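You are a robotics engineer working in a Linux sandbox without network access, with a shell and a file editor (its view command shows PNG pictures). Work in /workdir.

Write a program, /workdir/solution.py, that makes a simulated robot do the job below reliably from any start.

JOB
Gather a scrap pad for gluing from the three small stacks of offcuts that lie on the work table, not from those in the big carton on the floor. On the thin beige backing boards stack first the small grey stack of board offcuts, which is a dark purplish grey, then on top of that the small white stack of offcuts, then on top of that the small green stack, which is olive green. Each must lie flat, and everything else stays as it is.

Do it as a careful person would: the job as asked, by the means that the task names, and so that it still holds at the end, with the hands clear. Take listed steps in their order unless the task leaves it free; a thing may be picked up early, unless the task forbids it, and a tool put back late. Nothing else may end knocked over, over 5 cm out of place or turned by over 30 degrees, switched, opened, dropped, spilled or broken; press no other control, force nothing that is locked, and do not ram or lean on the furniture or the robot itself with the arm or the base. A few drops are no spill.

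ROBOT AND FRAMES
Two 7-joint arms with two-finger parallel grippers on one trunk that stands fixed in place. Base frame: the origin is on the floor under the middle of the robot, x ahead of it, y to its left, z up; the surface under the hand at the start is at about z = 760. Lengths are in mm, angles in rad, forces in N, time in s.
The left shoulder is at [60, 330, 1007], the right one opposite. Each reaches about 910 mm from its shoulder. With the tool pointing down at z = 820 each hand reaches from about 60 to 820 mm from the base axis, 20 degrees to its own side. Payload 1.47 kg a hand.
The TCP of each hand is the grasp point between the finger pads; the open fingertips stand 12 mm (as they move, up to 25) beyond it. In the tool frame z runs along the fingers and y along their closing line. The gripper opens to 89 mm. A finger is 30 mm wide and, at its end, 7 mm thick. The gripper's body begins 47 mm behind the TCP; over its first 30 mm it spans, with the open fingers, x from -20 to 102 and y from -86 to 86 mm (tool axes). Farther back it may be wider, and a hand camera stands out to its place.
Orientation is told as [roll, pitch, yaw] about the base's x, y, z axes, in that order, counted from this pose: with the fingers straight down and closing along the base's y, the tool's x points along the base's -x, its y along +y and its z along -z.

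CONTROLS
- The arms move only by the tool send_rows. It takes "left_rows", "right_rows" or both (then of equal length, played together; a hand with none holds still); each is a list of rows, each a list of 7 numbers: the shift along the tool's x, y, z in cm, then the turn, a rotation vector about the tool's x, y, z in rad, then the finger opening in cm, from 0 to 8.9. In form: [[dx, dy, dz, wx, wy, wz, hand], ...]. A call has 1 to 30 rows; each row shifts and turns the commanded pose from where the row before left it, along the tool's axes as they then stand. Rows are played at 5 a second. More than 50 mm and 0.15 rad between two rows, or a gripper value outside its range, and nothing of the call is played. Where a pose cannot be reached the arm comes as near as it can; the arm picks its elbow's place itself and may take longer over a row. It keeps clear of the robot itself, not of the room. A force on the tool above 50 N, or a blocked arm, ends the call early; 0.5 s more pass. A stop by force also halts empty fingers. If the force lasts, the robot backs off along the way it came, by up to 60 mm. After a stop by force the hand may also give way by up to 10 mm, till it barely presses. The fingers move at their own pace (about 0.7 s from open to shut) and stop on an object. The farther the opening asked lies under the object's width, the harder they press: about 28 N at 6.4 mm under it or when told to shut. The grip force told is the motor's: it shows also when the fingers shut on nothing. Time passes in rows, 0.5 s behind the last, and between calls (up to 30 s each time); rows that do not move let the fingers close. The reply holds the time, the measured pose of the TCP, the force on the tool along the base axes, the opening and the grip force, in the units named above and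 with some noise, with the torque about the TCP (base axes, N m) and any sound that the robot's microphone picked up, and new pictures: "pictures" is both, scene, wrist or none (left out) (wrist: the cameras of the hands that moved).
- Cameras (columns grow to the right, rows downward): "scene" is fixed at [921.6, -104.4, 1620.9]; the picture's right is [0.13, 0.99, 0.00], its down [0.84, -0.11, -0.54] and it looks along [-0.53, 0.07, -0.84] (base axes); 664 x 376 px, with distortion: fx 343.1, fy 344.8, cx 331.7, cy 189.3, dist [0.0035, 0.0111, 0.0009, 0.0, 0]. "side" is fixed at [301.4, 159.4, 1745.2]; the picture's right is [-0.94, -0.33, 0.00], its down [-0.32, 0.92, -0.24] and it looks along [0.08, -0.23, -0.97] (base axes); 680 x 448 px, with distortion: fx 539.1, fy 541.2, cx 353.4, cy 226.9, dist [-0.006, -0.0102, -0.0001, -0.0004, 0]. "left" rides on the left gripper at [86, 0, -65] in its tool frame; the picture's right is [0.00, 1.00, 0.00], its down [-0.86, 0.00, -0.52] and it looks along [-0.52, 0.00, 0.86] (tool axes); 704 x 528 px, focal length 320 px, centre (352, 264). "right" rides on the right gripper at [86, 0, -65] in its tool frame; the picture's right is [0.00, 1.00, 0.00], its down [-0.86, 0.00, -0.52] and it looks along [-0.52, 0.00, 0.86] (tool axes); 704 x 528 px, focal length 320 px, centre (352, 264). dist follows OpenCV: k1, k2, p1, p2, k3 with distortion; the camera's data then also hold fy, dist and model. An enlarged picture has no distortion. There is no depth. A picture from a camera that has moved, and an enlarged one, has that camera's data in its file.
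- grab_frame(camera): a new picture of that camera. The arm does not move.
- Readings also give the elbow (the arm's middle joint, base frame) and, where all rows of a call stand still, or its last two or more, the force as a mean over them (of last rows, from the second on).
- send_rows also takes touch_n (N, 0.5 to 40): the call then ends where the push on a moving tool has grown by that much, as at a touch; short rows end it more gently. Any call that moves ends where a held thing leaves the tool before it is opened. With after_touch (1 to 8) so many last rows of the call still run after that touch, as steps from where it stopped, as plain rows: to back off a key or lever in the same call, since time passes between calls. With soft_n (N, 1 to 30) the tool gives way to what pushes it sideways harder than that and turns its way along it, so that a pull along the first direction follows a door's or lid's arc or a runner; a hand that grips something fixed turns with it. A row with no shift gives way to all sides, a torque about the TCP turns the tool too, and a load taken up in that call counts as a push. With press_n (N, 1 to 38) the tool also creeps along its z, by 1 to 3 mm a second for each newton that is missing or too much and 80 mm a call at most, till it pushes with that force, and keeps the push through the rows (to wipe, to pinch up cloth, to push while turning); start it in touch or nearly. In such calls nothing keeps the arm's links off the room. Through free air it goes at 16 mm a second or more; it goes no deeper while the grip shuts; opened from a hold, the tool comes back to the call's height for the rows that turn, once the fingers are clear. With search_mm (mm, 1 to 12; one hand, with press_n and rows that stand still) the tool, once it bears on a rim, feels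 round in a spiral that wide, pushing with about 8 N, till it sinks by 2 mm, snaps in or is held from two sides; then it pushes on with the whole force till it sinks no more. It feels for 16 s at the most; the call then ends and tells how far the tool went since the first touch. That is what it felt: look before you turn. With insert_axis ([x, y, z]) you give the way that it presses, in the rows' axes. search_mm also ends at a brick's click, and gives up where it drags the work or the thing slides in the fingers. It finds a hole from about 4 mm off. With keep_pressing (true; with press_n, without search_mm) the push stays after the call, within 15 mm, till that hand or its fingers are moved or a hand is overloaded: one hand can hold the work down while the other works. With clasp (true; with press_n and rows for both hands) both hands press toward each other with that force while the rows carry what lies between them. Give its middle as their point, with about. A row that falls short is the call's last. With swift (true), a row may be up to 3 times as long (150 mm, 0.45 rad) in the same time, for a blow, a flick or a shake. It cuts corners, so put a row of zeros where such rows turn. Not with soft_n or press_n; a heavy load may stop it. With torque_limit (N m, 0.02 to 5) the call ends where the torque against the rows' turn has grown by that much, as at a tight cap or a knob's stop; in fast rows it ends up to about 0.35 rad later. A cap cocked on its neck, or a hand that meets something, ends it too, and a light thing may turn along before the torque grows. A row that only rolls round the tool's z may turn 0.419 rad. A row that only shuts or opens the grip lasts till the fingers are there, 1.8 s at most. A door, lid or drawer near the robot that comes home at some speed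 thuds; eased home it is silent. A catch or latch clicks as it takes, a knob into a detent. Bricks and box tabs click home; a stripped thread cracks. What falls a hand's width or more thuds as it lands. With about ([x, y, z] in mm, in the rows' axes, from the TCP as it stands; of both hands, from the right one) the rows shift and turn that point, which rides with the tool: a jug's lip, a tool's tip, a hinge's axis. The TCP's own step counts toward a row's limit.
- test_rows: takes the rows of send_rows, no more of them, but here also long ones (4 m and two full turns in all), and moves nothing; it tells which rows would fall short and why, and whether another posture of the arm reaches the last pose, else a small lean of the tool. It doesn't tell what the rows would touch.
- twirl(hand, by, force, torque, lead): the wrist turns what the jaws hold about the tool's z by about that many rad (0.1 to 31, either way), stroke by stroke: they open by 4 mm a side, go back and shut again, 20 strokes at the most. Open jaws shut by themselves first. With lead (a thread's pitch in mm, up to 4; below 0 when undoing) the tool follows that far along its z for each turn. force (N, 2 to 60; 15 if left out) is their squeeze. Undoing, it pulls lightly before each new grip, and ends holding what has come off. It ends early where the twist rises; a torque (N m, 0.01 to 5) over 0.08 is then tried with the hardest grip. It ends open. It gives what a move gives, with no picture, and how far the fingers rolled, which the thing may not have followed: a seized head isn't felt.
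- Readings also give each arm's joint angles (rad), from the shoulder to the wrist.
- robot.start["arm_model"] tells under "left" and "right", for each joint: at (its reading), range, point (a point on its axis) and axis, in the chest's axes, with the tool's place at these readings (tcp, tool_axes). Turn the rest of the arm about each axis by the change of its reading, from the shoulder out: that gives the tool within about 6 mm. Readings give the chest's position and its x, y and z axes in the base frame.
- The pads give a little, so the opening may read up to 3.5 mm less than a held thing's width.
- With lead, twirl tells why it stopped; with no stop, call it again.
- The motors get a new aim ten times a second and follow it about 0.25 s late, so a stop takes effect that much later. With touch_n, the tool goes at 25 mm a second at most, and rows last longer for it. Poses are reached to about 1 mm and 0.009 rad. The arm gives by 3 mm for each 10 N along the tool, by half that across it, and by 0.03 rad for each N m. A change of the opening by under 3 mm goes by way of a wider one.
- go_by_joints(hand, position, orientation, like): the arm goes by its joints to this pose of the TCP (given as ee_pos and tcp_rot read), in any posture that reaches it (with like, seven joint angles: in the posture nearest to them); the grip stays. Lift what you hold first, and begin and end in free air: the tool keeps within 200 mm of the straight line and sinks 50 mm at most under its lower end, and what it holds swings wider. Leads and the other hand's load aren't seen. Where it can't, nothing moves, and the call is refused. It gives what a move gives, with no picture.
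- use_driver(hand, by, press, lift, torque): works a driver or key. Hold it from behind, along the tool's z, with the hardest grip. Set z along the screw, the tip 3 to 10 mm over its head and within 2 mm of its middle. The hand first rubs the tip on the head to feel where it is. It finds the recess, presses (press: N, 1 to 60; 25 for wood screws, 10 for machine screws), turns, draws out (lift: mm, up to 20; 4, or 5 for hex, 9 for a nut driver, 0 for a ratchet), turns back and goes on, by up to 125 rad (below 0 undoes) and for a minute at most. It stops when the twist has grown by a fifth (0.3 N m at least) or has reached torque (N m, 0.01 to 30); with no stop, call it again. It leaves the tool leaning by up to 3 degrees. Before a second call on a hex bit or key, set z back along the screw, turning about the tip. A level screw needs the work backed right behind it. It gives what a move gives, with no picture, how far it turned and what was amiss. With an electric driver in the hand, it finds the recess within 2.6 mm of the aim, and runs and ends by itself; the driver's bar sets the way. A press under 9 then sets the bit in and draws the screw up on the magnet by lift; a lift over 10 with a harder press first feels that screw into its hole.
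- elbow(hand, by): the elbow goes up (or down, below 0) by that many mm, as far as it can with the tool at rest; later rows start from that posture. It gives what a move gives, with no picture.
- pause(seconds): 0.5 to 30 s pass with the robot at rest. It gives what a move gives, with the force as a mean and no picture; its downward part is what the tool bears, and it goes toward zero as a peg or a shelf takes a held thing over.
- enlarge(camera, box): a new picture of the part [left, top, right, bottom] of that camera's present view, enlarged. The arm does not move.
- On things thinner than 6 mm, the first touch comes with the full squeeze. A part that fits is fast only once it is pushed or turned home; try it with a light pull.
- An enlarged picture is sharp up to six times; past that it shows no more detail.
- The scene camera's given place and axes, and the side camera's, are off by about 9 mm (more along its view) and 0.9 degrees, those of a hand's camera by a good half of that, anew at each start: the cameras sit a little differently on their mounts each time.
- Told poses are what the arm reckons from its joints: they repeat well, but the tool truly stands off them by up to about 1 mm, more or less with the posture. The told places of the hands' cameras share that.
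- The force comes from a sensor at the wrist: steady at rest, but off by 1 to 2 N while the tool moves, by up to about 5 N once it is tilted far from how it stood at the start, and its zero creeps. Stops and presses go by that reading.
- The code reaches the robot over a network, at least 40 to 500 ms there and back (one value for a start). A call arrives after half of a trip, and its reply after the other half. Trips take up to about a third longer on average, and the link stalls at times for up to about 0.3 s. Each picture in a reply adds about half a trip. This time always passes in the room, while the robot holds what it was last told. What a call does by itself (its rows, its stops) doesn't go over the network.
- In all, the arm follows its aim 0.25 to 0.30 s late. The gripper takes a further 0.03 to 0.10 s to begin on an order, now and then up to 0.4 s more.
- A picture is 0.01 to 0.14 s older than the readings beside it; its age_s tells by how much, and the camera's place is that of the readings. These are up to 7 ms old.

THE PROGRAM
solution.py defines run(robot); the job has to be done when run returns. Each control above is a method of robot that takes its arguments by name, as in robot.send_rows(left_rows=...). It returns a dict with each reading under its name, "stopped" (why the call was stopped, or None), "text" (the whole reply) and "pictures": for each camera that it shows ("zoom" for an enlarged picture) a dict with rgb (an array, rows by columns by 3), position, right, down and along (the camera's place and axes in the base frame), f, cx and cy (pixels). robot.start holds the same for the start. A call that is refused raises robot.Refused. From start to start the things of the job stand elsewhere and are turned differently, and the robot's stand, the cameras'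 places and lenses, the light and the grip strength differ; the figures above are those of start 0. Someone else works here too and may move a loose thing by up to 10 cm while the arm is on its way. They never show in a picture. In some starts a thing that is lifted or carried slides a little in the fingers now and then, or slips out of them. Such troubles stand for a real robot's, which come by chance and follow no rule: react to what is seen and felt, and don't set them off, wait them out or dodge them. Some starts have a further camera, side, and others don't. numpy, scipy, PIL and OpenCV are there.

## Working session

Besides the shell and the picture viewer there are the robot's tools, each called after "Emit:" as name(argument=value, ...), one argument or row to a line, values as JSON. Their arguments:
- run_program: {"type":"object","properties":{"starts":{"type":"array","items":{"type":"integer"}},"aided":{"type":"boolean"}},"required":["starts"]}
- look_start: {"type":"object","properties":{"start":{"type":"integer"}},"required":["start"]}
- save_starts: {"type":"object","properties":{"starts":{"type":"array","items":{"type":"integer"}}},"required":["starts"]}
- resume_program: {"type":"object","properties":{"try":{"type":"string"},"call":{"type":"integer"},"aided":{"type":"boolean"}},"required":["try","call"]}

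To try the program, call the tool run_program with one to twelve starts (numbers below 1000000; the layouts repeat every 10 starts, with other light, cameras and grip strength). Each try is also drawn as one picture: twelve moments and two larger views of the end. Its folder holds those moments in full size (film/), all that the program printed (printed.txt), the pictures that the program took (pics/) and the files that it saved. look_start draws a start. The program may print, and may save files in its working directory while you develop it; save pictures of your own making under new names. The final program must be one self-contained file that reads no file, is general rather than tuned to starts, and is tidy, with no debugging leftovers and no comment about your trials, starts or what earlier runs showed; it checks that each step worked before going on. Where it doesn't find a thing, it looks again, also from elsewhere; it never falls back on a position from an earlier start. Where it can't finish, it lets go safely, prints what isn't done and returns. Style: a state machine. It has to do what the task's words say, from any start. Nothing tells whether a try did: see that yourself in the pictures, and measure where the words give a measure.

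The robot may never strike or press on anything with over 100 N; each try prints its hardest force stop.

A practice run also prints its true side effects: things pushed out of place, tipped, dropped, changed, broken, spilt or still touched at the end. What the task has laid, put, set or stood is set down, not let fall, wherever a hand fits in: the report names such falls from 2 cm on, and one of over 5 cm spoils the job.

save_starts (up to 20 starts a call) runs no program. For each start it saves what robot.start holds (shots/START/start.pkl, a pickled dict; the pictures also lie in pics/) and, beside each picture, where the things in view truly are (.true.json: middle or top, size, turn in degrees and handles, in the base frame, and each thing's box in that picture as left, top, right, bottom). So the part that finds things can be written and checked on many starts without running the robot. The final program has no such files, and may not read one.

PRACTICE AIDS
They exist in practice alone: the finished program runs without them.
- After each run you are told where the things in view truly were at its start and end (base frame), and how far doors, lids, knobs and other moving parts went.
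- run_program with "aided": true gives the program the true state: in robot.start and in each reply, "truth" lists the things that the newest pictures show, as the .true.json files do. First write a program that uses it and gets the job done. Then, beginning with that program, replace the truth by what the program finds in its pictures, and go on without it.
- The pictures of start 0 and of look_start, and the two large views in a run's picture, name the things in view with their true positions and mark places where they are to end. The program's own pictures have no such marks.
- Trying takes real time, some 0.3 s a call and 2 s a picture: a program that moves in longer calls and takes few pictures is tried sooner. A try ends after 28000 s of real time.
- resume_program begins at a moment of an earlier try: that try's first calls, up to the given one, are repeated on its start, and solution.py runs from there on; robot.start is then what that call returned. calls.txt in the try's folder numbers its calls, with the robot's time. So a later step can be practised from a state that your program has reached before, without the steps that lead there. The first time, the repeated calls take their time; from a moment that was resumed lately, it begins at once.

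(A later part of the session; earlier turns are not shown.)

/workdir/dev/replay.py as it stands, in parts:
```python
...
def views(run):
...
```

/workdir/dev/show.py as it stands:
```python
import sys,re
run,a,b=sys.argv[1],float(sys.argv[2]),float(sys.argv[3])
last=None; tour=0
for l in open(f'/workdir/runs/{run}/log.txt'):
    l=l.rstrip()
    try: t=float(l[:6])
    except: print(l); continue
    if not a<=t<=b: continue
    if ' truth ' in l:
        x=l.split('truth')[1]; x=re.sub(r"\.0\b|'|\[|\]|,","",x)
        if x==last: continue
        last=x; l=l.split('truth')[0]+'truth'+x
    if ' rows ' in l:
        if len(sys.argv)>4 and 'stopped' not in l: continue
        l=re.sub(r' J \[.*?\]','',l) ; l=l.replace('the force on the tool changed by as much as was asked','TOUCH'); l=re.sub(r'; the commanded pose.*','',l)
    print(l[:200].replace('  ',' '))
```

Emit:
run_program(
  starts=[32,33,34,35],
  aided=true,
)

```text
start 32: the program ran to its end; ended at 640 s after 313 calls; force stops 0; side effects: none; picture: runs/006_start32/film.png
truly, at the start (base frame, mm): grey board offcut stack middle [446.0, -62.0, 771.0], turned -35.0 degrees; backing board stack middle [874.0, -69.0, 765.0], turned 107.0 degrees; white offcut stack middle [341.0, 108.0, 773.0], turned -5.0 degrees; green offcut stack middle [490.0, 146.0, 771.0], turned -87.0 degrees; black rag middle [360.0, -228.0, 772.0], its own corners [[291.0, -275.0, 763.0], [431.0, -271.0, 764.0], [424.0, -180.0, 761.0], [287.0, -189.0, 757.0]], 67% lying open; paper clip middle [473.0, -240.0, 761.0], turned -150.0 degrees; key middle [534.0, -225.0, 771.0], turned to 0.0 degrees (shut 0.0, open 40.0); key middle [539.0, -225.0, 768.0], turned to 0.0 degrees (shut 0.0, open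 60.0); key middle [545.0, -227.0, 765.0], turned to 0.0 degrees (shut 0.0, open 80.0); white paper slip middle [466.0, -296.0, 760.0], its own corners [[438.0, -265.0, 760.0], [425.0, -299.0, 760.0], [494.0, -327.0, 760.0], [508.0, -293.0, 760.0]], 100% lying open; key bunch middle [518.0, -295.0, 768.0], turned -108.0 degrees; key middle [549.0, -231.0, 762.0], turned to 0.0 degrees (shut 0.0, open 100.0); yellow invoice sheet 01255 middle [438.0, 338.0, 783.0], its own corners [[309.0, 458.0, 783.0], [290.0, 243.0, 783.0], [568.0, 218.0, 783.0], [586.0, 433.0, 783.0]], 100% lying open; yellow invoice sheet 01256 middle [439.0, 337.0, 783.0], its own corners [[311.0, 458.0, 783.0], [290.0, 243.0, 783.0], [568.0, 216.0, 783.0], [588.0, 431.0, 783.0]], 100% lying open; yellow invoice sheet 01254 middle [439.0, 339.0, 784.0], its own corners [[310.0, 459.0, 784.0], [290.0, 244.0, 784.0], [568.0, 218.0, 784.0], [588.0, 434.0, 784.0]], 100% lying open; yellow invoice sheet 01253 middle [439.0, 340.0, 784.0], its own corners [[309.0, 459.0, 784.0], [291.0, 243.0, 784.0], [569.0, 221.0, 784.0], [587.0, 436.0, 784.0]], 100% lying open
truly, at the end (base frame, mm): grey board offcut stack middle [876.0, -69.0, 781.0], turned 17.0 degrees; backing board stack middle [874.0, -69.0, 765.0], turned 107.0 degrees; white offcut stack middle [873.0, -70.0, 805.0], turned 18.0 degrees; green offcut stack middle [874.0, -70.0, 829.0], turned -72.0 degrees; pink invoice sheet 01251 middle [392.0, 446.0, 784.0], its own corners [[317.0, 606.0, 785.0], [222.0, 413.0, 765.0], [467.0, 286.0, 785.0], [565.0, 479.0, 783.0]], 100% lying open; yellow invoice sheet 01251 middle [409.0, 346.0, 784.0], its own corners [[300.0, 484.0, 784.0], [248.0, 275.0, 777.0], [518.0, 208.0, 785.0], [570.0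, 417.0, 785.0]], 100% lying open; red rag middle [328.0, -333.0, 770.0], its own corners [[314.0, -262.0, 762.0], [320.0, -404.0, 762.0], [349.0, -399.0, 765.0], [347.0, -267.0, 766.0]], 68% lying open; yellow invoice sheet 01252 middle [440.0, 342.0, 784.0], its own corners [[308.0, 459.0, 784.0], [293.0, 244.0, 784.0], [572.0, 224.0, 784.0], [587.0, 440.0, 784.0]], 100% lying open; yellow invoice sheet 01253 middle [439.0, 340.0, 784.0], its own corners [[309.0, 459.0, 784.0], [291.0, 243.0, 784.0], [569.0, 221.0, 784.0], [587.0, 436.0, 784.0]], 100% lying open; yellow invoice sheet 01254 middle [439.0, 339.0, 784.0], its own corners [[310.0, 459.0, 784.0], [290.0, 244.0, 784.0], [568.0, 218.0, 784.0], [588.0, 434.0, 784.0]], 100% lying open; yellow invoice sheet 01255 middle [438.0, 338.0, 783.0], its own corners [[309.0, 458.0, 783.0], [290.0, 243.0, 783.0], [568.0, 218.0, 783.0], [586.0, 433.0, 783.0]], 100% lying open; yellow invoice sheet 01256 middle [439.0, 337.0, 783.0], its own corners [[311.0, 458.0, 783.0], [290.0, 243.0, 783.0], [568.0, 216.0, 783.0], [588.0, 431.0, 783.0]], 100% lying open; banded yellow invoice bundle 01257 middle [438.0, 337.0, 777.0], turned -96.0 degrees; flowered rag middle [402.0, -347.0, 759.0], its own corners [[363.0, -263.0, 767.0], [358.0, -396.0, 707.0], [435.0, -394.0, 698.0], [437.0, -263.0, 763.0]], 55% lying open; banded yellow invoice bundle 01401 middle [439.0, 338.0, 766.0], turned -96.0 degrees; red bottle cap middle [470.0, -338.0, 767.0], turned -90.0 degrees
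truly, parts that move: key turns from 0 (shut) to 40 (open) degrees: 0 at the start, 0 to 0 on the way, 0 at the end; key turns from 0 (shut) to 60 (open) degrees: 0 at the start, 0 to 0 on the way, 0 at the end; key turns from 0 (shut) to 80 (open) degrees: 0 at the start, 0 to 0 on the way, 0 at the end; key turns from 0 (shut) to 100 (open) degrees: 0 at the start, 0 to 0 on the way, 0 at the end; blue case lid turns from 0 (shut) to 110 (open) degrees: -0 at the start, -0 to -0 on the way, -0 at the end; key turns from 0 (shut) to 100 (open) degrees: 0 at the start, 0 to 0 on the way, 0 at the end
78 The grey stack did not come to bear on the pad.
171 The grey stack did not come to bear on the pad.
264 The grey stack did not come to bear on the pad.
355 The grey stack did not come to bear on the pad.
444 The grey stack did not come to bear on the pad.
543 The grey stack lies on the pad.
590 The white stack lies on the pad.
636 The green stack lies on the pad.

start 33: the program ran to its end; ended at 182 s after 97 calls; force stops 0; side effects: none; picture: runs/006_start33/film.png
truly, at the start (base frame, mm): grey board offcut stack middle [354.0, -123.0, 771.0], turned -176.0 degrees; backing board stack middle [747.0, -146.0, 765.0], turned 81.0 degrees; white offcut stack middle [361.0, 36.0, 773.0], turned 79.0 degrees; green offcut stack middle [549.0, 87.0, 771.0], turned -60.0 degrees; white tape roll middle [621.0, -359.0, 821.0], turned -90.0 degrees; black type box lid middle [646.0, -362.0, 800.0], turned -89.0 degrees; key middle [534.0, -275.0, 771.0], turned to 0.0 degrees (shut 0.0, open 40.0); key middle [539.0, -275.0, 768.0], turned to 0.0 degrees (shut 0.0, open 60.0); key middle [545.0, -277.0, 765.0], turned to 0.0 degrees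 (shut 0.0, open 80.0); key middle [549.0, -281.0, 762.0], turned to 0.0 degrees (shut 0.0, open 100.0); key bunch middle [518.0, -345.0, 768.0], turned -108.0 degrees; paper clip middle [473.0, -290.0, 761.0], turned -150.0 degrees; yellow invoice sheet 01256 middle [439.0, 287.0, 783.0], its own corners [[311.0, 408.0, 783.0], [290.0, 193.0, 783.0], [568.0, 166.0, 783.0], [588.0, 381.0, 783.0]], 100% lying open; yellow invoice sheet 01255 middle [438.0, 288.0, 783.0], its own corners [[309.0, 408.0, 783.0], [290.0, 193.0, 783.0], [568.0, 168.0, 783.0], [586.0, 383.0, 783.0]], 100% lying open; yellow invoice sheet 01254 middle [439.0, 289.0, 784.0], its own corners [[310.0, 409.0, 784.0], [290.0, 194.0, 784.0], [568.0, 168.0, 784.0], [588.0, 384.0, 784.0]], 100% lying open; yellow invoice sheet 01253 middle [439.0, 290.0, 784.0], its own corners [[309.0, 409.0, 784.0], [291.0, 193.0, 784.0], [569.0, 171.0, 784.0], [587.0, 386.0, 784.0]], 100% lying open
truly, at the end (base frame, mm): grey board offcut stack middle [746.0, -146.0, 781.0], turned 171.0 degrees; backing board stack middle [747.0, -146.0, 765.0], turned 81.0 degrees; white offcut stack middle [745.0, -147.0, 805.0], turned -9.0 degrees; green offcut stack middle [746.0, -146.0, 829.0], turned -99.0 degrees; pink invoice sheet 01251 middle [392.0, 396.0, 784.0], its own corners [[317.0, 556.0, 785.0], [222.0, 363.0, 765.0], [467.0, 236.0, 785.0], [565.0, 429.0, 783.0]], 100% lying open; red rag middle [328.0, -383.0, 770.0], its own corners [[314.0, -312.0, 762.0], [320.0, -454.0, 762.0], [349.0, -449.0, 765.0], [347.0, -317.0, 766.0]], 68% lying open; flowered rag middle [402.0, -397.0, 759.0], its own corners [[363.0, -313.0, 767.0], [358.0, -446.0, 707.0], [435.0, -444.0, 698.0], [436.0, -313.0, 763.0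]], 55% lying open; pink invoice sheet 01252 middle [400.0, 566.0, 784.0], its own corners [[260.0, 673.0, 780.0], [262.0, 457.0, 779.0], [541.0, 459.0, 785.0], [539.0, 675.0, 785.0]], 100% lying open; yellow invoice sheet 01251 middle [409.0, 296.0, 784.0], its own corners [[300.0, 434.0, 784.0], [248.0, 225.0, 777.0], [518.0, 158.0, 785.0], [570.0, 367.0, 785.0]], 100% lying open; pink invoice sheet 01253 middle [440.0, 562.0, 784.0], its own corners [[299.0, 667.0, 784.0], [303.0, 452.0, 784.0], [581.0, 456.0, 784.0], [578.0, 672.0, 784.0]], 100% lying open; red bottle cap middle [470.0, -388.0, 767.0], turned -90.0 degrees; pink invoice sheet 01254 middle [443.0, 563.0, 784.0], its own corners [[301.0, 667.0, 784.0], [306.0, 452.0, 784.0], [585.0, 458.0, 784.0], [580.0, 674.0, 784.0]], 100% lying open; yellow invoice sheet 01252 middle [440.0, 292.0, 784.0], its own corners [[308.0, 409.0, 784.0], [293.0, 194.0, 784.0], [572.0, 174.0, 784.0], [587.0, 390.0, 784.0]], 100% lying open; black rag middle [360.0, -278.0, 772.0], its own corners [[291.0, -325.0, 763.0], [431.0, -321.0, 764.0], [424.0, -230.0, 761.0], [287.0, -239.0, 757.0]], 67% lying open; yellow invoice sheet 01253 middle [439.0, 290.0, 784.0], its own corners [[309.0, 409.0, 784.0], [291.0, 193.0, 784.0], [569.0, 171.0, 784.0], [587.0, 386.0, 784.0]], 100% lying open; yellow invoice sheet 01254 middle [439.0, 289.0, 784.0], its own corners [[310.0, 409.0, 784.0], [290.0, 194.0, 784.0], [568.0, 168.0, 784.0], [588.0, 384.0, 784.0]], 100% lying open
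truly, parts that move: key turns from 0 (shut) to 40 (open) degrees: 0 at the start, 0 to 0 on the way, 0 at the end; key turns from 0 (shut) to 60 (open) degrees: 0 at the start, 0 to 0 on the way, 0 at the end; key turns from 0 (shut) to 80 (open) degrees: 0 at the start, 0 to 0 on the way, 0 at the end; key turns from 0 (shut) to 100 (open) degrees: 0 at the start, 0 to 0 on the way, 0 at the end; blue case lid turns from 0 (shut) to 110 (open) degrees: -0 at the start, -0 to -0 on the way, -0 at the end
88 The grey stack lies on the pad.
132 The white stack lies on the pad.
178 The green stack lies on the pad.

start 34: the program ran to its end; ended at 353 s after 192 calls; force stops 0; side effects: none; picture: runs/006_start34/film.png
truly, at the start (base frame, mm): grey board offcut stack middle [450.0, -180.0, 771.0], turned -90.0 degrees; backing board stack middle [778.0, -136.0, 765.0], turned -94.0 degrees; white offcut stack middle [401.0, 11.0, 773.0], turned 64.0 degrees; green offcut stack middle [574.0, 82.0, 771.0], turned -161.0 degrees; key middle [534.0, -275.0, 771.0], turned to 0.0 degrees (shut 0.0, open 40.0); key middle [539.0, -275.0, 768.0], turned to 0.0 degrees (shut 0.0, open 60.0); paper clip middle [473.0, -290.0, 761.0], turned -150.0 degrees; key middle [545.0, -277.0, 765.0], turned to 0.0 degrees (shut 0.0, open 80.0); key middle [549.0, -281.0, 762.0], turned to 0.0 degrees (shut 0.0, open 100.0); black rag middle [360.0, -278.0, 772.0], its own corners [[291.0, -325.0, 763.0], [432.0, -320.0, 765.0], [422.0, -230.0, 760.0], [287.0, -239.0, 757.0]], 67% lying open; key bunch middle [518.0, -345.0, 768.0], turned -108.0 degrees; white paper slip middle [466.0, -346.0, 760.0], its own corners [[438.0, -315.0, 760.0],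 [425.0, -349.0, 760.0], [494.0, -377.0, 760.0], [508.0, -343.0, 760.0]], 100% lying open; white tape roll middle [621.0, -359.0, 821.0], turned -90.0 degrees; yellow invoice sheet 01256 middle [439.0, 287.0, 783.0], its own corners [[311.0, 408.0, 783.0], [290.0, 193.0, 783.0], [568.0, 166.0, 783.0], [588.0, 381.0, 783.0]], 100% lying open; yellow invoice sheet 01255 middle [438.0, 288.0, 783.0], its own corners [[309.0, 408.0, 783.0], [290.0, 193.0, 783.0], [568.0, 168.0, 783.0], [586.0, 383.0, 783.0]], 100% lying open; yellow invoice sheet 01254 middle [439.0, 289.0, 784.0], its own corners [[310.0, 409.0, 784.0], [290.0, 194.0, 784.0], [568.0, 168.0, 784.0], [588.0, 384.0, 784.0]], 100% lying open
truly, at the end (base frame, mm): grey board offcut stack middle [776.0, -136.0, 781.0], turned 176.0 degrees; backing board stack middle [778.0, -136.0, 765.0], turned -94.0 degrees; white offcut stack middle [776.0, -136.0, 805.0], turned -4.0 degrees; green offcut stack middle [775.0, -135.0, 829.0], turned 87.0 degrees; pink invoice sheet 01251 middle [392.0, 396.0, 784.0], its own corners [[317.0, 556.0, 785.0], [222.0, 363.0, 765.0], [467.0, 236.0, 785.0], [565.0, 429.0, 783.0]], 100% lying open; red rag middle [328.0, -383.0, 770.0], its own corners [[314.0, -312.0, 762.0], [320.0, -454.0, 762.0], [349.0, -449.0, 765.0], [347.0, -317.0, 766.0]], 68% lying open; flowered rag middle [402.0, -397.0, 759.0], its own corners [[363.0, -313.0, 767.0], [358.0, -446.0, 707.0], [435.0, -444.0, 698.0], [436.0, -313.0, 763.0]], 55% lying open; pink invoice sheet 01252 middle [400.0, 566.0, 784.0], its own corners [[260.0, 673.0, 780.0], [262.0, 457.0, 779.0], [541.0, 459.0, 785.0], [539.0, 675.0, 785.0]], 100% lying open; yellow invoice sheet 01251 middle [409.0, 296.0, 784.0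], its own corners [[300.0, 434.0, 784.0], [248.0, 225.0, 777.0], [518.0, 158.0, 785.0], [570.0, 367.0, 785.0]], 100% lying open; pink invoice sheet 01253 middle [440.0, 562.0, 784.0], its own corners [[299.0, 667.0, 784.0], [303.0, 452.0, 784.0], [581.0, 456.0, 784.0], [578.0, 672.0, 784.0]], 100% lying open; red bottle cap middle [470.0, -388.0, 767.0], turned -90.0 degrees; pink invoice sheet 01254 middle [443.0, 563.0, 784.0], its own corners [[301.0, 667.0, 784.0], [306.0, 452.0, 784.0], [585.0, 458.0, 784.0], [580.0, 674.0, 784.0]], 100% lying open; yellow invoice sheet 01252 middle [440.0, 292.0, 784.0], its own corners [[308.0, 409.0, 784.0], [293.0, 194.0, 784.0], [572.0, 174.0, 784.0], [587.0, 390.0, 784.0]], 100% lying open; pink invoice sheet 01255 middle [444.0, 564.0, 784.0], its own corners [[302.0, 669.0, 784.0], [307.0, 453.0, 784.0], [586.0, 459.0, 784.0], [581.0, 675.0, 784.0]], 100% lying open; pink invoice sheet 01256 middle [445.0, 563.0, 783.0], its own corners [[303.0, 667.0, 783.0], [308.0, 451.0, 783.0], [587.0, 459.0, 783.0], [582.0, 674.0, 783.0]], 100% lying open; yellow invoice sheet 01253 middle [439.0, 290.0, 784.0], its own corners [[309.0, 409.0, 784.0], [291.0, 193.0, 784.0], [569.0, 171.0, 784.0], [587.0, 386.0, 784.0]], 100% lying open
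truly, parts that move: key turns from 0 (shut) to 40 (open) degrees: 0 at the start, 0 to 0 on the way, 0 at the end; key turns from 0 (shut) to 60 (open) degrees: 0 at the start, 0 to 0 on the way, 0 at the end; key turns from 0 (shut) to 80 (open) degrees: 0 at the start, 0 to 0 on the way, 0 at the end; key turns from 0 (shut) to 100 (open) degrees: 0 at the start, 0 to 0 on the way, 0 at the end; blue case lid turns from 0 (shut) to 110 (open) degrees: -0 at the start, -0 to -0 on the way, -0 at the end; key turns from 0 (shut) to 100 (open) degrees: 0 at the start, 0 to 0 on the way, 0 at the end; key turns from 0 (shut) to 40 (open) degrees: 0 at the start, 0 to 0 on the way, 0 at the end
64 The grey stack slipped out of the fingers.
146 The grey stack lies on the pad.
168 The white stack slipped out of the fingers.
225 The white stack slipped out of the fingers.
302 The white stack lies on the pad.
349 The green stack lies on the pad.

start 35: the program ran to its end; ended at 227 s after 108 calls; force stops 0; side effects: none; picture: runs/006_start35/film.png
truly, at the start (base frame, mm): grey board offcut stack middle [478.0, -170.0, 771.0], turned 86.0 degrees; backing board stack middle [715.0, -176.0, 765.0], turned -99.0 degrees; white offcut stack middle [344.0, 44.0, 773.0], turned 133.0 degrees; green offcut stack middle [487.0, 54.0, 771.0], turned -171.0 degrees; grey photocopy sheet middle [755.0, 99.0, 760.0], its own corners [[660.0, 244.0, 760.0], [639.0, -29.0, 760.0], [850.0, -46.0, 760.0], [871.0, 227.0, 764.0]], 100% lying open; yellow invoice sheet 01256 middle [439.0, 287.0, 783.0], its own corners [[311.0, 408.0, 783.0], [290.0, 193.0, 783.0], [568.0, 166.0, 783.0], [588.0, 381.0, 783.0]], 100% lying open; yellow invoice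 sheet 01252 middle [440.0, 292.0, 784.0], its own corners [[308.0, 409.0, 784.0], [293.0, 194.0, 784.0], [572.0, 174.0, 784.0], [587.0, 390.0, 784.0]], 100% lying open; yellow invoice sheet 01254 middle [439.0, 289.0, 784.0], its own corners [[310.0, 409.0, 784.0], [290.0, 194.0, 784.0], [568.0, 168.0, 784.0], [588.0, 384.0, 784.0]], 100% lying open; yellow invoice sheet 01253 middle [439.0, 290.0, 784.0], its own corners [[309.0, 409.0, 784.0], [291.0, 193.0, 784.0], [569.0, 171.0, 784.0], [587.0, 386.0, 784.0]], 100% lying open; yellow invoice sheet 01255 middle [438.0, 288.0, 783.0], its own corners [[309.0, 408.0, 783.0], [290.0, 193.0, 783.0], [568.0, 168.0, 783.0], [586.0, 383.0, 783.0]], 100% lying open; banded yellow invoice bundle 01257 middle [438.0, 287.0, 777.0], turned -96.0 degrees; banded yellow invoice bundle 01401 middle [439.0, 288.0, 766.0], turned -96.0 degrees; black rag middle [360.0, -278.0, 772.0], its own corners [[291.0, -325.0, 763.0], [431.0, -321.0, 764.0], [424.0, -230.0, 761.0], [287.0, -239.0, 757.0]], 67% lying open; yellow invoice sheet 01251 middle [409.0, 296.0, 784.0], its own corners [[300.0, 434.0, 784.0], [248.0, 225.0, 777.0], [518.0, 158.0, 785.0], [570.0, 367.0, 785.0]], 100% lying open; paper clip middle [473.0, -290.0, 761.0], turned -150.0 degrees; key middle [534.0, -275.0, 771.0], turned to 0.0 degrees (shut 0.0, open 40.0)
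truly, at the end (base frame, mm): grey board offcut stack middle [713.0, -175.0, 781.0], turned -9.0 degrees; backing board stack middle [715.0, -176.0, 765.0], turned -99.0 degrees; white offcut stack middle [714.0, -174.0, 805.0], turned -8.0 degrees; green offcut stack middle [714.0, -174.0, 829.0], turned 82.0 degrees; pink invoice sheet 01251 middle [392.0, 396.0, 784.0], its own corners [[317.0, 556.0, 785.0], [222.0, 363.0, 765.0], [467.0, 236.0, 785.0], [565.0, 429.0, 783.0]], 100% lying open; red rag middle [328.0, -383.0, 770.0], its own corners [[314.0, -312.0, 762.0], [320.0, -454.0, 762.0], [349.0, -449.0, 765.0], [347.0, -317.0, 766.0]], 68% lying open; flowered rag middle [402.0, -397.0, 759.0], its own corners [[363.0, -313.0, 767.0], [358.0, -446.0, 707.0], [435.0, -444.0, 698.0], [436.0, -313.0, 763.0]], 55% lying open; pink invoice sheet 01252 middle [400.0, 566.0, 784.0], its own corners [[260.0, 673.0, 780.0], [262.0, 457.0, 779.0], [541.0, 459.0, 785.0], [539.0, 675.0, 785.0]], 100% lying open; yellow invoice sheet 01251 middle [409.0, 296.0, 784.0], its own corners [[300.0, 434.0, 784.0], [248.0, 225.0, 777.0], [518.0, 158.0, 785.0], [570.0, 367.0, 785.0]], 100% lying open; pink invoice sheet 01253 middle [440.0, 562.0, 784.0], its own corners [[299.0, 667.0, 784.0], [303.0, 452.0, 784.0], [581.0, 456.0, 784.0], [578.0, 672.0, 784.0]], 100% lying open; red bottle cap middle [470.0, -388.0, 767.0], turned -90.0 degrees; pink invoice sheet 01254 middle [443.0, 563.0, 784.0], its own corners [[301.0, 667.0, 784.0], [306.0, 452.0, 784.0], [585.0, 458.0, 784.0], [580.0, 674.0, 784.0]], 100% lying open; pink invoice sheet 01255 middle [444.0, 564.0, 784.0], its own corners [[302.0, 669.0, 784.0], [307.0, 453.0, 784.0], [586.0, 459.0, 784.0], [581.0, 675.0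, 784.0]], 100% lying open; pink invoice sheet 01256 middle [445.0, 563.0, 783.0], its own corners [[303.0, 667.0, 783.0], [308.0, 451.0, 783.0], [587.0, 459.0, 783.0], [582.0, 674.0, 783.0]], 100% lying open; yellow invoice sheet 01252 middle [440.0, 292.0, 784.0], its own corners [[308.0, 409.0, 784.0], [293.0, 194.0, 784.0], [572.0, 174.0, 784.0], [587.0, 390.0, 784.0]], 100% lying open; black rag middle [360.0, -278.0, 772.0], its own corners [[291.0, -325.0, 763.0], [431.0, -321.0, 764.0], [424.0, -230.0, 761.0], [287.0, -239.0, 757.0]], 67% lying open
truly, parts that move: key turns from 0 (shut) to 40 (open) degrees: 0 at the start, 0 to 0 on the way, 0 at the end; key turns from 0 (shut) to 40 (open) degrees: 0 at the start, 0 to 0 on the way, 0 at the end; key turns from 0 (shut) to 60 (open) degrees: 0 at the start, 0 to 0 on the way, 0 at the end; key turns from 0 (shut) to 80 (open) degrees: 0 at the start, 0 to 0 on the way, 0 at the end; key turns from 0 (shut) to 100 (open) degrees: 0 at the start, 0 to 0 on the way, 0 at the end; blue case lid turns from 0 (shut) to 110 (open) degrees: -0 at the start, -0 to -0 on the way, -0 at the end
95 The grey stack lies on the pad.
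149 The white stack lies on the pad.
169 The green stack is not between the fingers.
222 The green stack lies on the pad.
```

```bash
cd /workdir
python3 dev/show.py 006_start32 62 80 | cut -c1-170; python3 dev/show.py 006_start32 165 172 x| cut -c1-170; python3 dev/show.py 006_start32 260 265 x| cut -c1-170; echo; grep -h "plan right\|plan left" runs/006_start3*/log.txt | cut -c1-150; echo; python3 dev/show.py 006_start35 160 185 x| cut -c1-170
```

```text
 67.5 #29 rows r 22 [833.1, -81.5, 832.9] w 70.0 27.4 F [0.3, -2.0, -1.7]
 67.5 #30 truth (grey 843 -79 816 18 0) (backi 874 -69 765 107 0) (white 341 108 773 -5 0) (green 490 146 771 -87 0)
 67.5 #30  slide [-0.5 0.  0. ] pitch 0 grey(840.6 -79.2 816.0 y17.2 t0.1)
 67.5 #30  fit 1 backing(873.9 -69.8 765.0 y17.3 t0.0) [nan 1. nan nan] moved [-0.3 0. -0. ]
 67.5 #30 == carry -> State.SET_DOWN 15.6s
 71.0 #31 rows r 6 [866.0, -72.1, 833.8] w 70.0 28.0 F [-0.1, -1.5, -1.7]
 71.0 #32 truth (grey 876 -69 817 18 0) (backi 874 -69 765 107 0) (white 341 108 773 -5 0) (green 490 146 771 -87 0)
 71.0 #32  slide [0.5 0. 0. ] pitch 0 grey(874.0 -69.6 816.9 y17.2 t0.1)
 74.9 #33 rows r 8 T [866.3, -72.2, 806.3] w 70.0 28.3 F [-0.1, -1.8, -1.5]
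 77.6 #34 rows r 14 T [866.6, -71.9, 797.7] w 70.0 28.2 F [-0.4, -1.5, 0.5] stopped in row 10 (right hand): TOUCH
 77.6 #35 truth (grey 877 -69 781 18 0) (backi 874 -69 765 107 0) (white 341 108 773 -5 0) (green 490 146 771 -87 0)
 77.6 #35  fit 1 backing(862.6 -73.7 765.0 y17.3 t0.0) [nan 1. 1. nan] moved [-12.1 -0.3 -0. ]
 77.6 #35 >> The grey stack did not come to bear on the pad.
 77.6 #35 == set_down -> State.PUT_BACK 22.0s
 170.7 #78 rows r 14 T [875.3, -69.2, 797.2] w 70.0 27.5 F [-0.7, -2.0, -0.4] stopped in row 11 (right hand): TOUCH
 170.7 #79 truth (grey 876 -69 781 17 0) (backi 874 -69 765 107 0) (white 341 108 773 -5 0) (green 490 146 771 -87 0)
 170.7 #79  fit 1 backing(860.6 -74.7 765.0 y17.2 t0.0) [nan 1. 1. nan] moved [-14.2 -0.9 -0. ]
 170.7 #79 >> The grey stack did not come to bear on the pad.
 170.7 #79 == set_down -> State.PUT_BACK 28.2s
 263.5 #121 rows r 14 T [859.2, -74.5, 797.7] w 70.0 27.6 F [-0.2, -1.3, 0.9] stopped in row 10 (right hand): TOUCH
 263.5 #122 truth (grey 877 -69 781 16 0) (backi 874 -69 765 107 0) (white 341 108 773 -5 0) (green 490 146 771 -87 0)
 263.5 #122  fit 1 backing(862.3 -76.0 765.0 y17.1 t0.0) [nan 1. 1. nan] moved [-13.2 -2.5 -0. ]
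 263.5 #122 >> The grey stack did not come to bear on the pad.
 263.5 #122 == set_down -> State.PUT_BACK 22.3s

  42.3 #16     plan right cost 2.4 lean 55 shift -8 grey(446.3 -60.9 771.0 y-34.2 t0.0) grey(874.1 -69.7 781.0 y17.3 t0.0) stretch 373 615
 133.1 #59     plan right cost 2.6 lean 55 shift 0 grey(447.2 -60.0 771.0 y-33.9 t0.0) grey(873.9 -69.7 781.0 y17.2 t0.0) stretch 372 622
 227.8 #103     plan right cost 2.7 lean 48 shift -16 grey(449.7 -59.5 771.0 y-33.9 t0.0) grey(874.1 -69.7 781.0 y17.2 t0.0) stretch 370 612
 319.1 #146     plan right cost 3.4 lean 55 shift 8 grey(450.8 -59.0 771.0 y-33.5 t0.0) grey(874.0 -69.6 781.0 y17.2 t0.0) stretch 373 630
 408.7 #189     plan right cost 4.0 lean 48 shift -24 grey(452.5 -58.0 771.0 y-33.8 t0.0) grey(874.0 -69.7 781.0 y17.2 t0.0) stretch 373 605
 497.3 #232     plan right cost 4.8 lean 55 shift 16 grey(453.8 -57.9 771.0 y-33.9 t0.0) grey(874.2 -69.7 781.0 y17.2 t0.0) stretch 377 638
 546.2 #260     plan right cost 2.4 lean 55 shift -8 white(342.7 106.3 773.0 y-5.3 t0.0) white(874.8 -69.4 805.0 y17.9 t0.0) stretch 393 611
 592.5 #286     plan right cost 14.7 lean 48 shift 0 green(491.9 145.6 771.0 y2.5 t0.0) green(874.9 -69.9 829.0 y17.8 t0.0) stretch 466 623
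  43.0 #16     plan right cost 0.0 lean 20 shift 0 grey(356.5 -121.4 771.0 y3.5 t0.0) grey(747.1 -146.3 781.0 y-8.7 t0.0) stretch 221 562
  90.1 #44     plan right cost 0.1 lean 20 shift 0 white(362.1 37.1 773.0 y79.3 t0.0) white(747.8 -147.7 805.0 y-9.5 t0.0) stretch 331 564
 135.2 #70     plan right cost 0.0 lean 20 shift 0 green(549.6 87.3 771.0 y30.0 t0.0) green(747.1 -146.8 829.0 y-8.9 t0.0) stretch 489 564
  41.9 #16     plan right cost 0.0 lean 20 shift 0 grey(448.2 -178.3 771.0 y89.9 t0.0) grey(777.0 -136.1 781.0 y-4.3 t0.0) stretch 318 592
 102.2 #48     plan right cost 0.0 lean 20 shift 0 grey(446.7 -177.6 771.0 y89.1 t0.0) grey(776.9 -136.2 781.0 y-4.4 t0.0) stretch 315 591
 149.0 #76     plan right cost 0.0 lean 20 shift 0 white(401.4 12.3 773.0 y64.3 t0.0) white(776.7 -137.0 805.0 y-3.7 t0.0) stretch 333 591
 204.0 #105     plan right cost 0.0 lean 20 shift 0 white(422.9 6.3 773.0 y60.1 t0.0) white(775.1 -135.9 805.0 y-3.7 t0.0) stretch 343 590
 260.7 #136     plan right cost 0.0 lean 20 shift 0 white(442.7 -3.2 773.0 y56.0 t0.0) white(775.0 -136.0 805.0 y-4.1 t0.0) stretch 351 590
 304.0 #164     plan right cost 0.0 lean 20 shift 0 green(573.8 81.4 771.0 y108.3 t0.0) green(777.8 -136.1 829.0 y-3.6 t0.0) stretch 558 594
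  45.0 #16     plan right cost 0.0 lean 20 shift 0 grey(478.5 -169.9 771.0 y85.9 t0.0) grey(714.7 -176.0 781.0 y-9.0 t0.0) stretch 344 523
  97.9 #44     plan right cost 0.4 lean 20 shift -8 white(343.1 45.3 773.0 y133.5 t0.0) white(712.7 -173.7 805.0 y-7.9 t0.0) stretch 388 514
 151.8 #71     plan right cost 0.0 lean 20 shift 0 green(488.1 52.6 771.0 y99.4 t0.0) green(715.2 -174.8 829.0 y-7.7 t0.0) stretch 459 525
 174.9 #83     plan right cost 0.0 lean 20 shift 0 green(487.5 55.3 771.0 y99.2 t0.0) green(715.2 -174.8 829.0 y-7.7 t0.0) stretch 459 525

 163.9 #77 truth (grey 713 -175 781 -9 0) (backi 715 -176 765 -99 0) (white 714 -174 805 -8 0) (green 487 54 771 -171 0)
 163.9 #77  fit 1 green(487.5 55.3 771.0 y99.2 t0.0) [1. 1. 1. 1.] moved [2.1 0.2 0. ]
 163.9 #77 == approach -> State.GRASP 19.6s
 169.3 #80  fit 1 green(489.1 50.6 771.0 y99.2 t0.0) [nan 1. nan 1.] moved [-5. -0.8 0. ]
 169.3 #80 >> The green stack is not between the fingers.
 169.3 #80 == grasp -> State.PLAN 11.5s
 174.9 #82 joints [516.4, -80.4, 1007.0] [0.4, 0.1, 0.1, 1.8, -0.0, 1.2, 0.0]
 174.9 #83 test every row is in reach
 174.9 #83 == make_plan -> State.APPROACH 10.9s
 174.9 #83   plan right cost 0.0 lean 20 shift 0 green(487.5 55.3 771.0 y99.2 t0.0) green(715.2 -174.8 829.0 y-7.7 t0.0) stretch 459 525
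 180.2 #85  fit 1 green(488.0 52.9 771.0 y99.0 t0.0) [1. 1. 1. 1.] moved [-2.5 -0.1 0. ]
 184.5 #87  fit 1 green(488.1 52.7 771.0 y98.9 t0.0) [1. 1. 1. 1.] moved [-0.2 -0.1 -0. ]
 184.5 #87 == approach -> State.GRASP 21.6s
```

```bash
cd /workdir; python3 dev/show.py 006_start34 0 400 x| grep -v "fit\|test\|truth\|== ma\|== app\|== gr"| cut -c1-190; grep -A12 "slipped" runs/006_start34/log.txt | grep truth | cut -c1-200
```

```text
  6.6 #2 joints [516.4, -81.1, 1006.8] [0.4, 0.1, 0.1, 1.8, -0.0, 1.2, 0.0]
 28.8 #14 == survey -> State.PLAN 63.9s
 28.8 #14   green(574.0 81.4 771.0 y108.0 t0.0) white(401.5 12.2 773.0 y64.3 t0.0) grey(448.2 -178.3 771.0 y89.9 t0.0) backing(777.0 -136.1 765.0 y175.7 t0.0)
 41.9 #15 joints [516.3, -80.1, 1007.0] [0.4, 0.1, 0.1, 1.7, -0.0, 1.2, 0.0]
 41.9 #16   plan right cost 0.0 lean 20 shift 0 grey(448.2 -178.3 771.0 y89.9 t0.0) grey(777.0 -136.1 781.0 y-4.3 t0.0) stretch 318 592
 43.4 #17 joints [516.3, -80.3, 1007.0] [0.4, 0.1, 0.1, 1.7, -0.0, 1.2, 0.0]
 64.0 #30 rows r 23 [503.6, -168.5, 832.8] w 0.0 19.2 F [0.0, 0.0, -0.3] stopped in row 8 (right hand): the held thing left the tool
 64.0 #30 >> The grey stack slipped out of the fingers.
 64.0 #30 == carry -> State.SURVEY 8.8s
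 68.2 #32 joints [516.6, -80.3, 1007.2] [0.4, 0.1, 0.1, 1.7, -0.0, 1.2, 0.0]
 92.8 #46 == survey -> State.PLAN 58.1s
 92.8 #46   green(573.9 81.4 771.0 y108.2 t0.0) white(401.4 12.3 773.0 y64.3 t0.0) backing(776.9 -136.2 765.0 y175.6 t0.0) grey(446.7 -177.6 771.0 y89.1 t0.0)
 102.2 #47 joints [516.4, -80.8, 1007.0] [0.5, 0.1, 0.0, 1.7, -0.0, 1.2, 0.0]
 102.2 #48   plan right cost 0.0 lean 20 shift 0 grey(446.7 -177.6 771.0 y89.1 t0.0) grey(776.9 -136.2 781.0 y-4.4 t0.0) stretch 315 591
 126.6 #62  slide [0. 0. 0.] pitch 0 grey(741.3 -133.0 816.6 y-4.3 t0.4)
 126.6 #62 == carry -> State.SET_DOWN 16.0s
 130.3 #64  slide [-0.5 0.  0. ] pitch 0 grey(776.8 -136.3 816.2 y-4.2 t0.3)
 137.0 #66 rows r 14 T [778.4, -135.6, 797.2] w 69.9 26.5 F [0.1, -0.3, 0.6] stopped in row 10 (right hand): TOUCH
 139.6 #69 == set_down -> State.INSPECT 27.1s
 146.4 #74 == inspect -> State.PLAN 12.8s
 146.4 #74   green(573.9 81.4 771.0 y108.2 t0.0) white(401.4 12.3 773.0 y64.3 t0.0) backing(776.9 -136.2 765.0 y175.6 t0.0) grey(776.7 -137.0 781.0 y-3.7 t0.0)
 146.4 #74 >> The grey stack lies on the pad.
 149.0 #75 joints [516.6, -80.4, 1007.0] [0.4, 0.1, 0.1, 1.8, -0.0, 1.2, 0.0]
 149.0 #76   plan right cost 0.0 lean 20 shift 0 white(401.4 12.3 773.0 y64.3 t0.0) white(776.7 -137.0 805.0 y-3.7 t0.0) stretch 333 591
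 167.7 #87 rows r 21 [500.2, -30.6, 832.9] w 0.0 22.0 F [1.5, -1.5, 1.3] stopped in row 9 (right hand): the held thing left the tool
 167.7 #87 >> The white stack slipped out of the fingers.
 167.7 #87 == carry -> State.SURVEY 6.4s
 171.3 #89 joints [516.6, -80.6, 1006.8] [0.4, 0.1, 0.1, 1.7, -0.0, 1.2, 0.0]
 195.9 #103 == survey -> State.PLAN 69.4s
 195.9 #103   green(573.9 81.3 771.0 y108.2 t0.0) backing(776.9 -136.4 765.0 y175.7 t0.0) grey(775.1 -135.9 781.0 y-3.7 t0.0) white(422.9 6.3 773.0 y60.1 t0.0)
 204.0 #104 joints [516.3, -80.5, 1006.5] [0.4, 0.1, 0.1, 1.7, -0.0, 1.2, 0.0]
 204.0 #105   plan right cost 0.0 lean 20 shift 0 white(422.9 6.3 773.0 y60.1 t0.0) white(775.1 -135.9 805.0 y-3.7 t0.0) stretch 343 590
 224.7 #118 rows r 20 [530.7, -42.7, 831.9] w 0.0 19.4 F [0.4, -1.2, 0.0] stopped in row 9 (right hand): the held thing left the tool
 224.7 #118 >> The white stack slipped out of the fingers.
 224.7 #118 == carry -> State.SURVEY 4.7s
 228.2 #120 joints [516.7, -80.5, 1006.7] [0.4, 0.1, 0.1, 1.7, -0.0, 1.2, 0.0]
 253.0 #134 == survey -> State.PLAN 57.4s
 253.0 #134   green(573.8 81.4 771.0 y108.3 t0.0) backing(776.9 -136.3 765.0 y175.7 t0.0) grey(775.0 -136.0 781.0 y-4.1 t0.0) white(442.7 -3.2 773.0 y56.0 t0.0)
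 260.7 #135 joints [516.7, -80.6, 1006.9] [0.5, 0.1, 0.0, 1.7, -0.0, 1.2, 0.0]
 260.7 #136   plan right cost 0.0 lean 20 shift 0 white(442.7 -3.2 773.0 y56.0 t0.0) white(775.0 -136.0 805.0 y-4.1 t0.0) stretch 351 590
 283.1 #150  slide [0. 0. 0.] pitch 0 white(740.0 -133.7 820.3 y-4.1 t0.5)
 283.1 #150 == carry -> State.SET_DOWN 11.0s
 286.4 #152  slide [-0.5 0.  0. ] pitch 0 white(774.4 -135.5 818.9 y-4.1 t0.0)
 292.1 #154 rows r 14 T [776.8, -136.2, 818.7] w 69.9 27.0 F [-0.3, -0.2, 0.4] stopped in row 10 (right hand): TOUCH
 294.7 #157 == set_down -> State.INSPECT 21.1s
 301.5 #162 == inspect -> State.PLAN 10.0s
 301.5 #162   green(573.8 81.4 771.0 y108.3 t0.0) backing(776.9 -136.3 765.0 y175.7 t0.0) grey(775.0 -136.0 781.0 y-4.1 t0.0) white(777.8 -136.1 805.0 y-3.6 t0.0)
 301.5 #162 >> The white stack lies on the pad.
 304.0 #163 joints [516.2, -80.0, 1006.6] [0.4, 0.1, 0.1, 1.7, -0.0, 1.2, 0.0]
 304.0 #164   plan right cost 0.0 lean 20 shift 0 green(573.8 81.4 771.0 y108.3 t0.0) green(777.8 -136.1 829.0 y-3.6 t0.0) stretch 558 594
 305.4 #165 joints [516.6, -80.2, 1006.7] [0.4, 0.2, 0.1, 1.7, -0.0, 1.2, 0.0]
 330.2 #179  slide [-1. 0. 0.] pitch 0 green(742.7 -132.7 843.5 y-3.3 t0.2)
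 330.2 #179 == carry -> State.SET_DOWN 14.1s
 333.4 #181  slide [0. 0. 0.] pitch 0 green(777.4 -136.6 842.1 y-3.7 t0.1)
 339.3 #183 rows r 14 T [774.2, -135.4, 841.5] w 80.0 26.7 F [0.3, -0.2, 0.5] stopped in row 10 (right hand): TOUCH
 341.9 #186 == set_down -> State.INSPECT 21.8s
 348.7 #191 == inspect -> State.PLAN 12.3s
 348.7 #191   green(774.9 -135.9 829.0 y-3.9 t0.0) backing(776.9 -136.3 765.0 y175.7 t0.0) grey(775.0 -136.0 781.0 y-4.1 t0.0) white(777.8 -136.1 805.0 y-3.6 t0.0)
 348.7 #191 >> The green stack lies on the pad.
 352.8 #192 == leave -> State.END 4.8s
  76.3 #36  truth [('grey ', [448.0, -179.0, 771.0], -91.0, 0), ('backi', [778.0, -136.0, 765.0], -94.0, 0), ('white', [401.0, 11.0, 773.0], 64.0, 0), ('green', [574.0, 82.0, 771.0], -161.0, 0)]
  78.9 #38  truth [('grey ', [448.0, -179.0, 771.0], -91.0, 0), ('backi', [778.0, -136.0, 765.0], -94.0, 0), ('white', [401.0, 11.0, 773.0], 64.0, 0), ('green', [574.0, 82.0, 771.0], -161.0, 0)]
  82.6 #40  truth [('grey ', [448.0, -179.0, 771.0], -91.0, 0), ('backi', [778.0, -136.0, 765.0], -94.0, 0), ('white', [401.0, 11.0, 773.0], 64.0, 0), ('green', [574.0, 82.0, 771.0], -161.0, 0)]
 179.3 #93  truth [('grey ', [776.0, -136.0, 781.0], 176.0, 0), ('backi', [778.0, -136.0, 765.0], -94.0, 0), ('white', [422.0, 5.0, 773.0], 60.0, 0), ('green', [574.0, 82.0, 771.0], -161.0, 0)]
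 182.0 #95  truth [('grey ', [776.0, -136.0, 781.0], 176.0, 0), ('backi', [778.0, -136.0, 765.0], -94.0, 0), ('white', [422.0, 5.0, 773.0], 60.0, 0), ('green', [574.0, 82.0, 771.0], -161.0, 0)]
 185.7 #97  truth [('grey ', [776.0, -136.0, 781.0], 176.0, 0), ('backi', [778.0, -136.0, 765.0], -94.0, 0), ('white', [422.0, 5.0, 773.0], 60.0, 0), ('green', [574.0, 82.0, 771.0], -161.0, 0)]
 236.4 #124  truth [('grey ', [776.0, -136.0, 781.0], 176.0, 0), ('backi', [778.0, -136.0, 765.0], -94.0, 0), ('white', [442.0, -4.0, 773.0], 56.0, 0), ('green', [574.0, 82.0, 771.0], -161.0, 0)]
 239.1 #126  truth [('grey ', [776.0, -136.0, 781.0], 176.0, 0), ('backi', [778.0, -136.0, 765.0], -94.0, 0), ('white', [442.0, -4.0, 773.0], 56.0, 0), ('green', [574.0, 82.0, 771.0], -161.0, 0)]
 242.8 #128  truth [('grey ', [776.0, -136.0, 781.0], 176.0, 0), ('backi', [778.0, -136.0, 765.0], -94.0, 0), ('white', [442.0, -4.0, 773.0], 56.0, 0), ('green', [574.0, 82.0, 771.0], -161.0, 0)]
```

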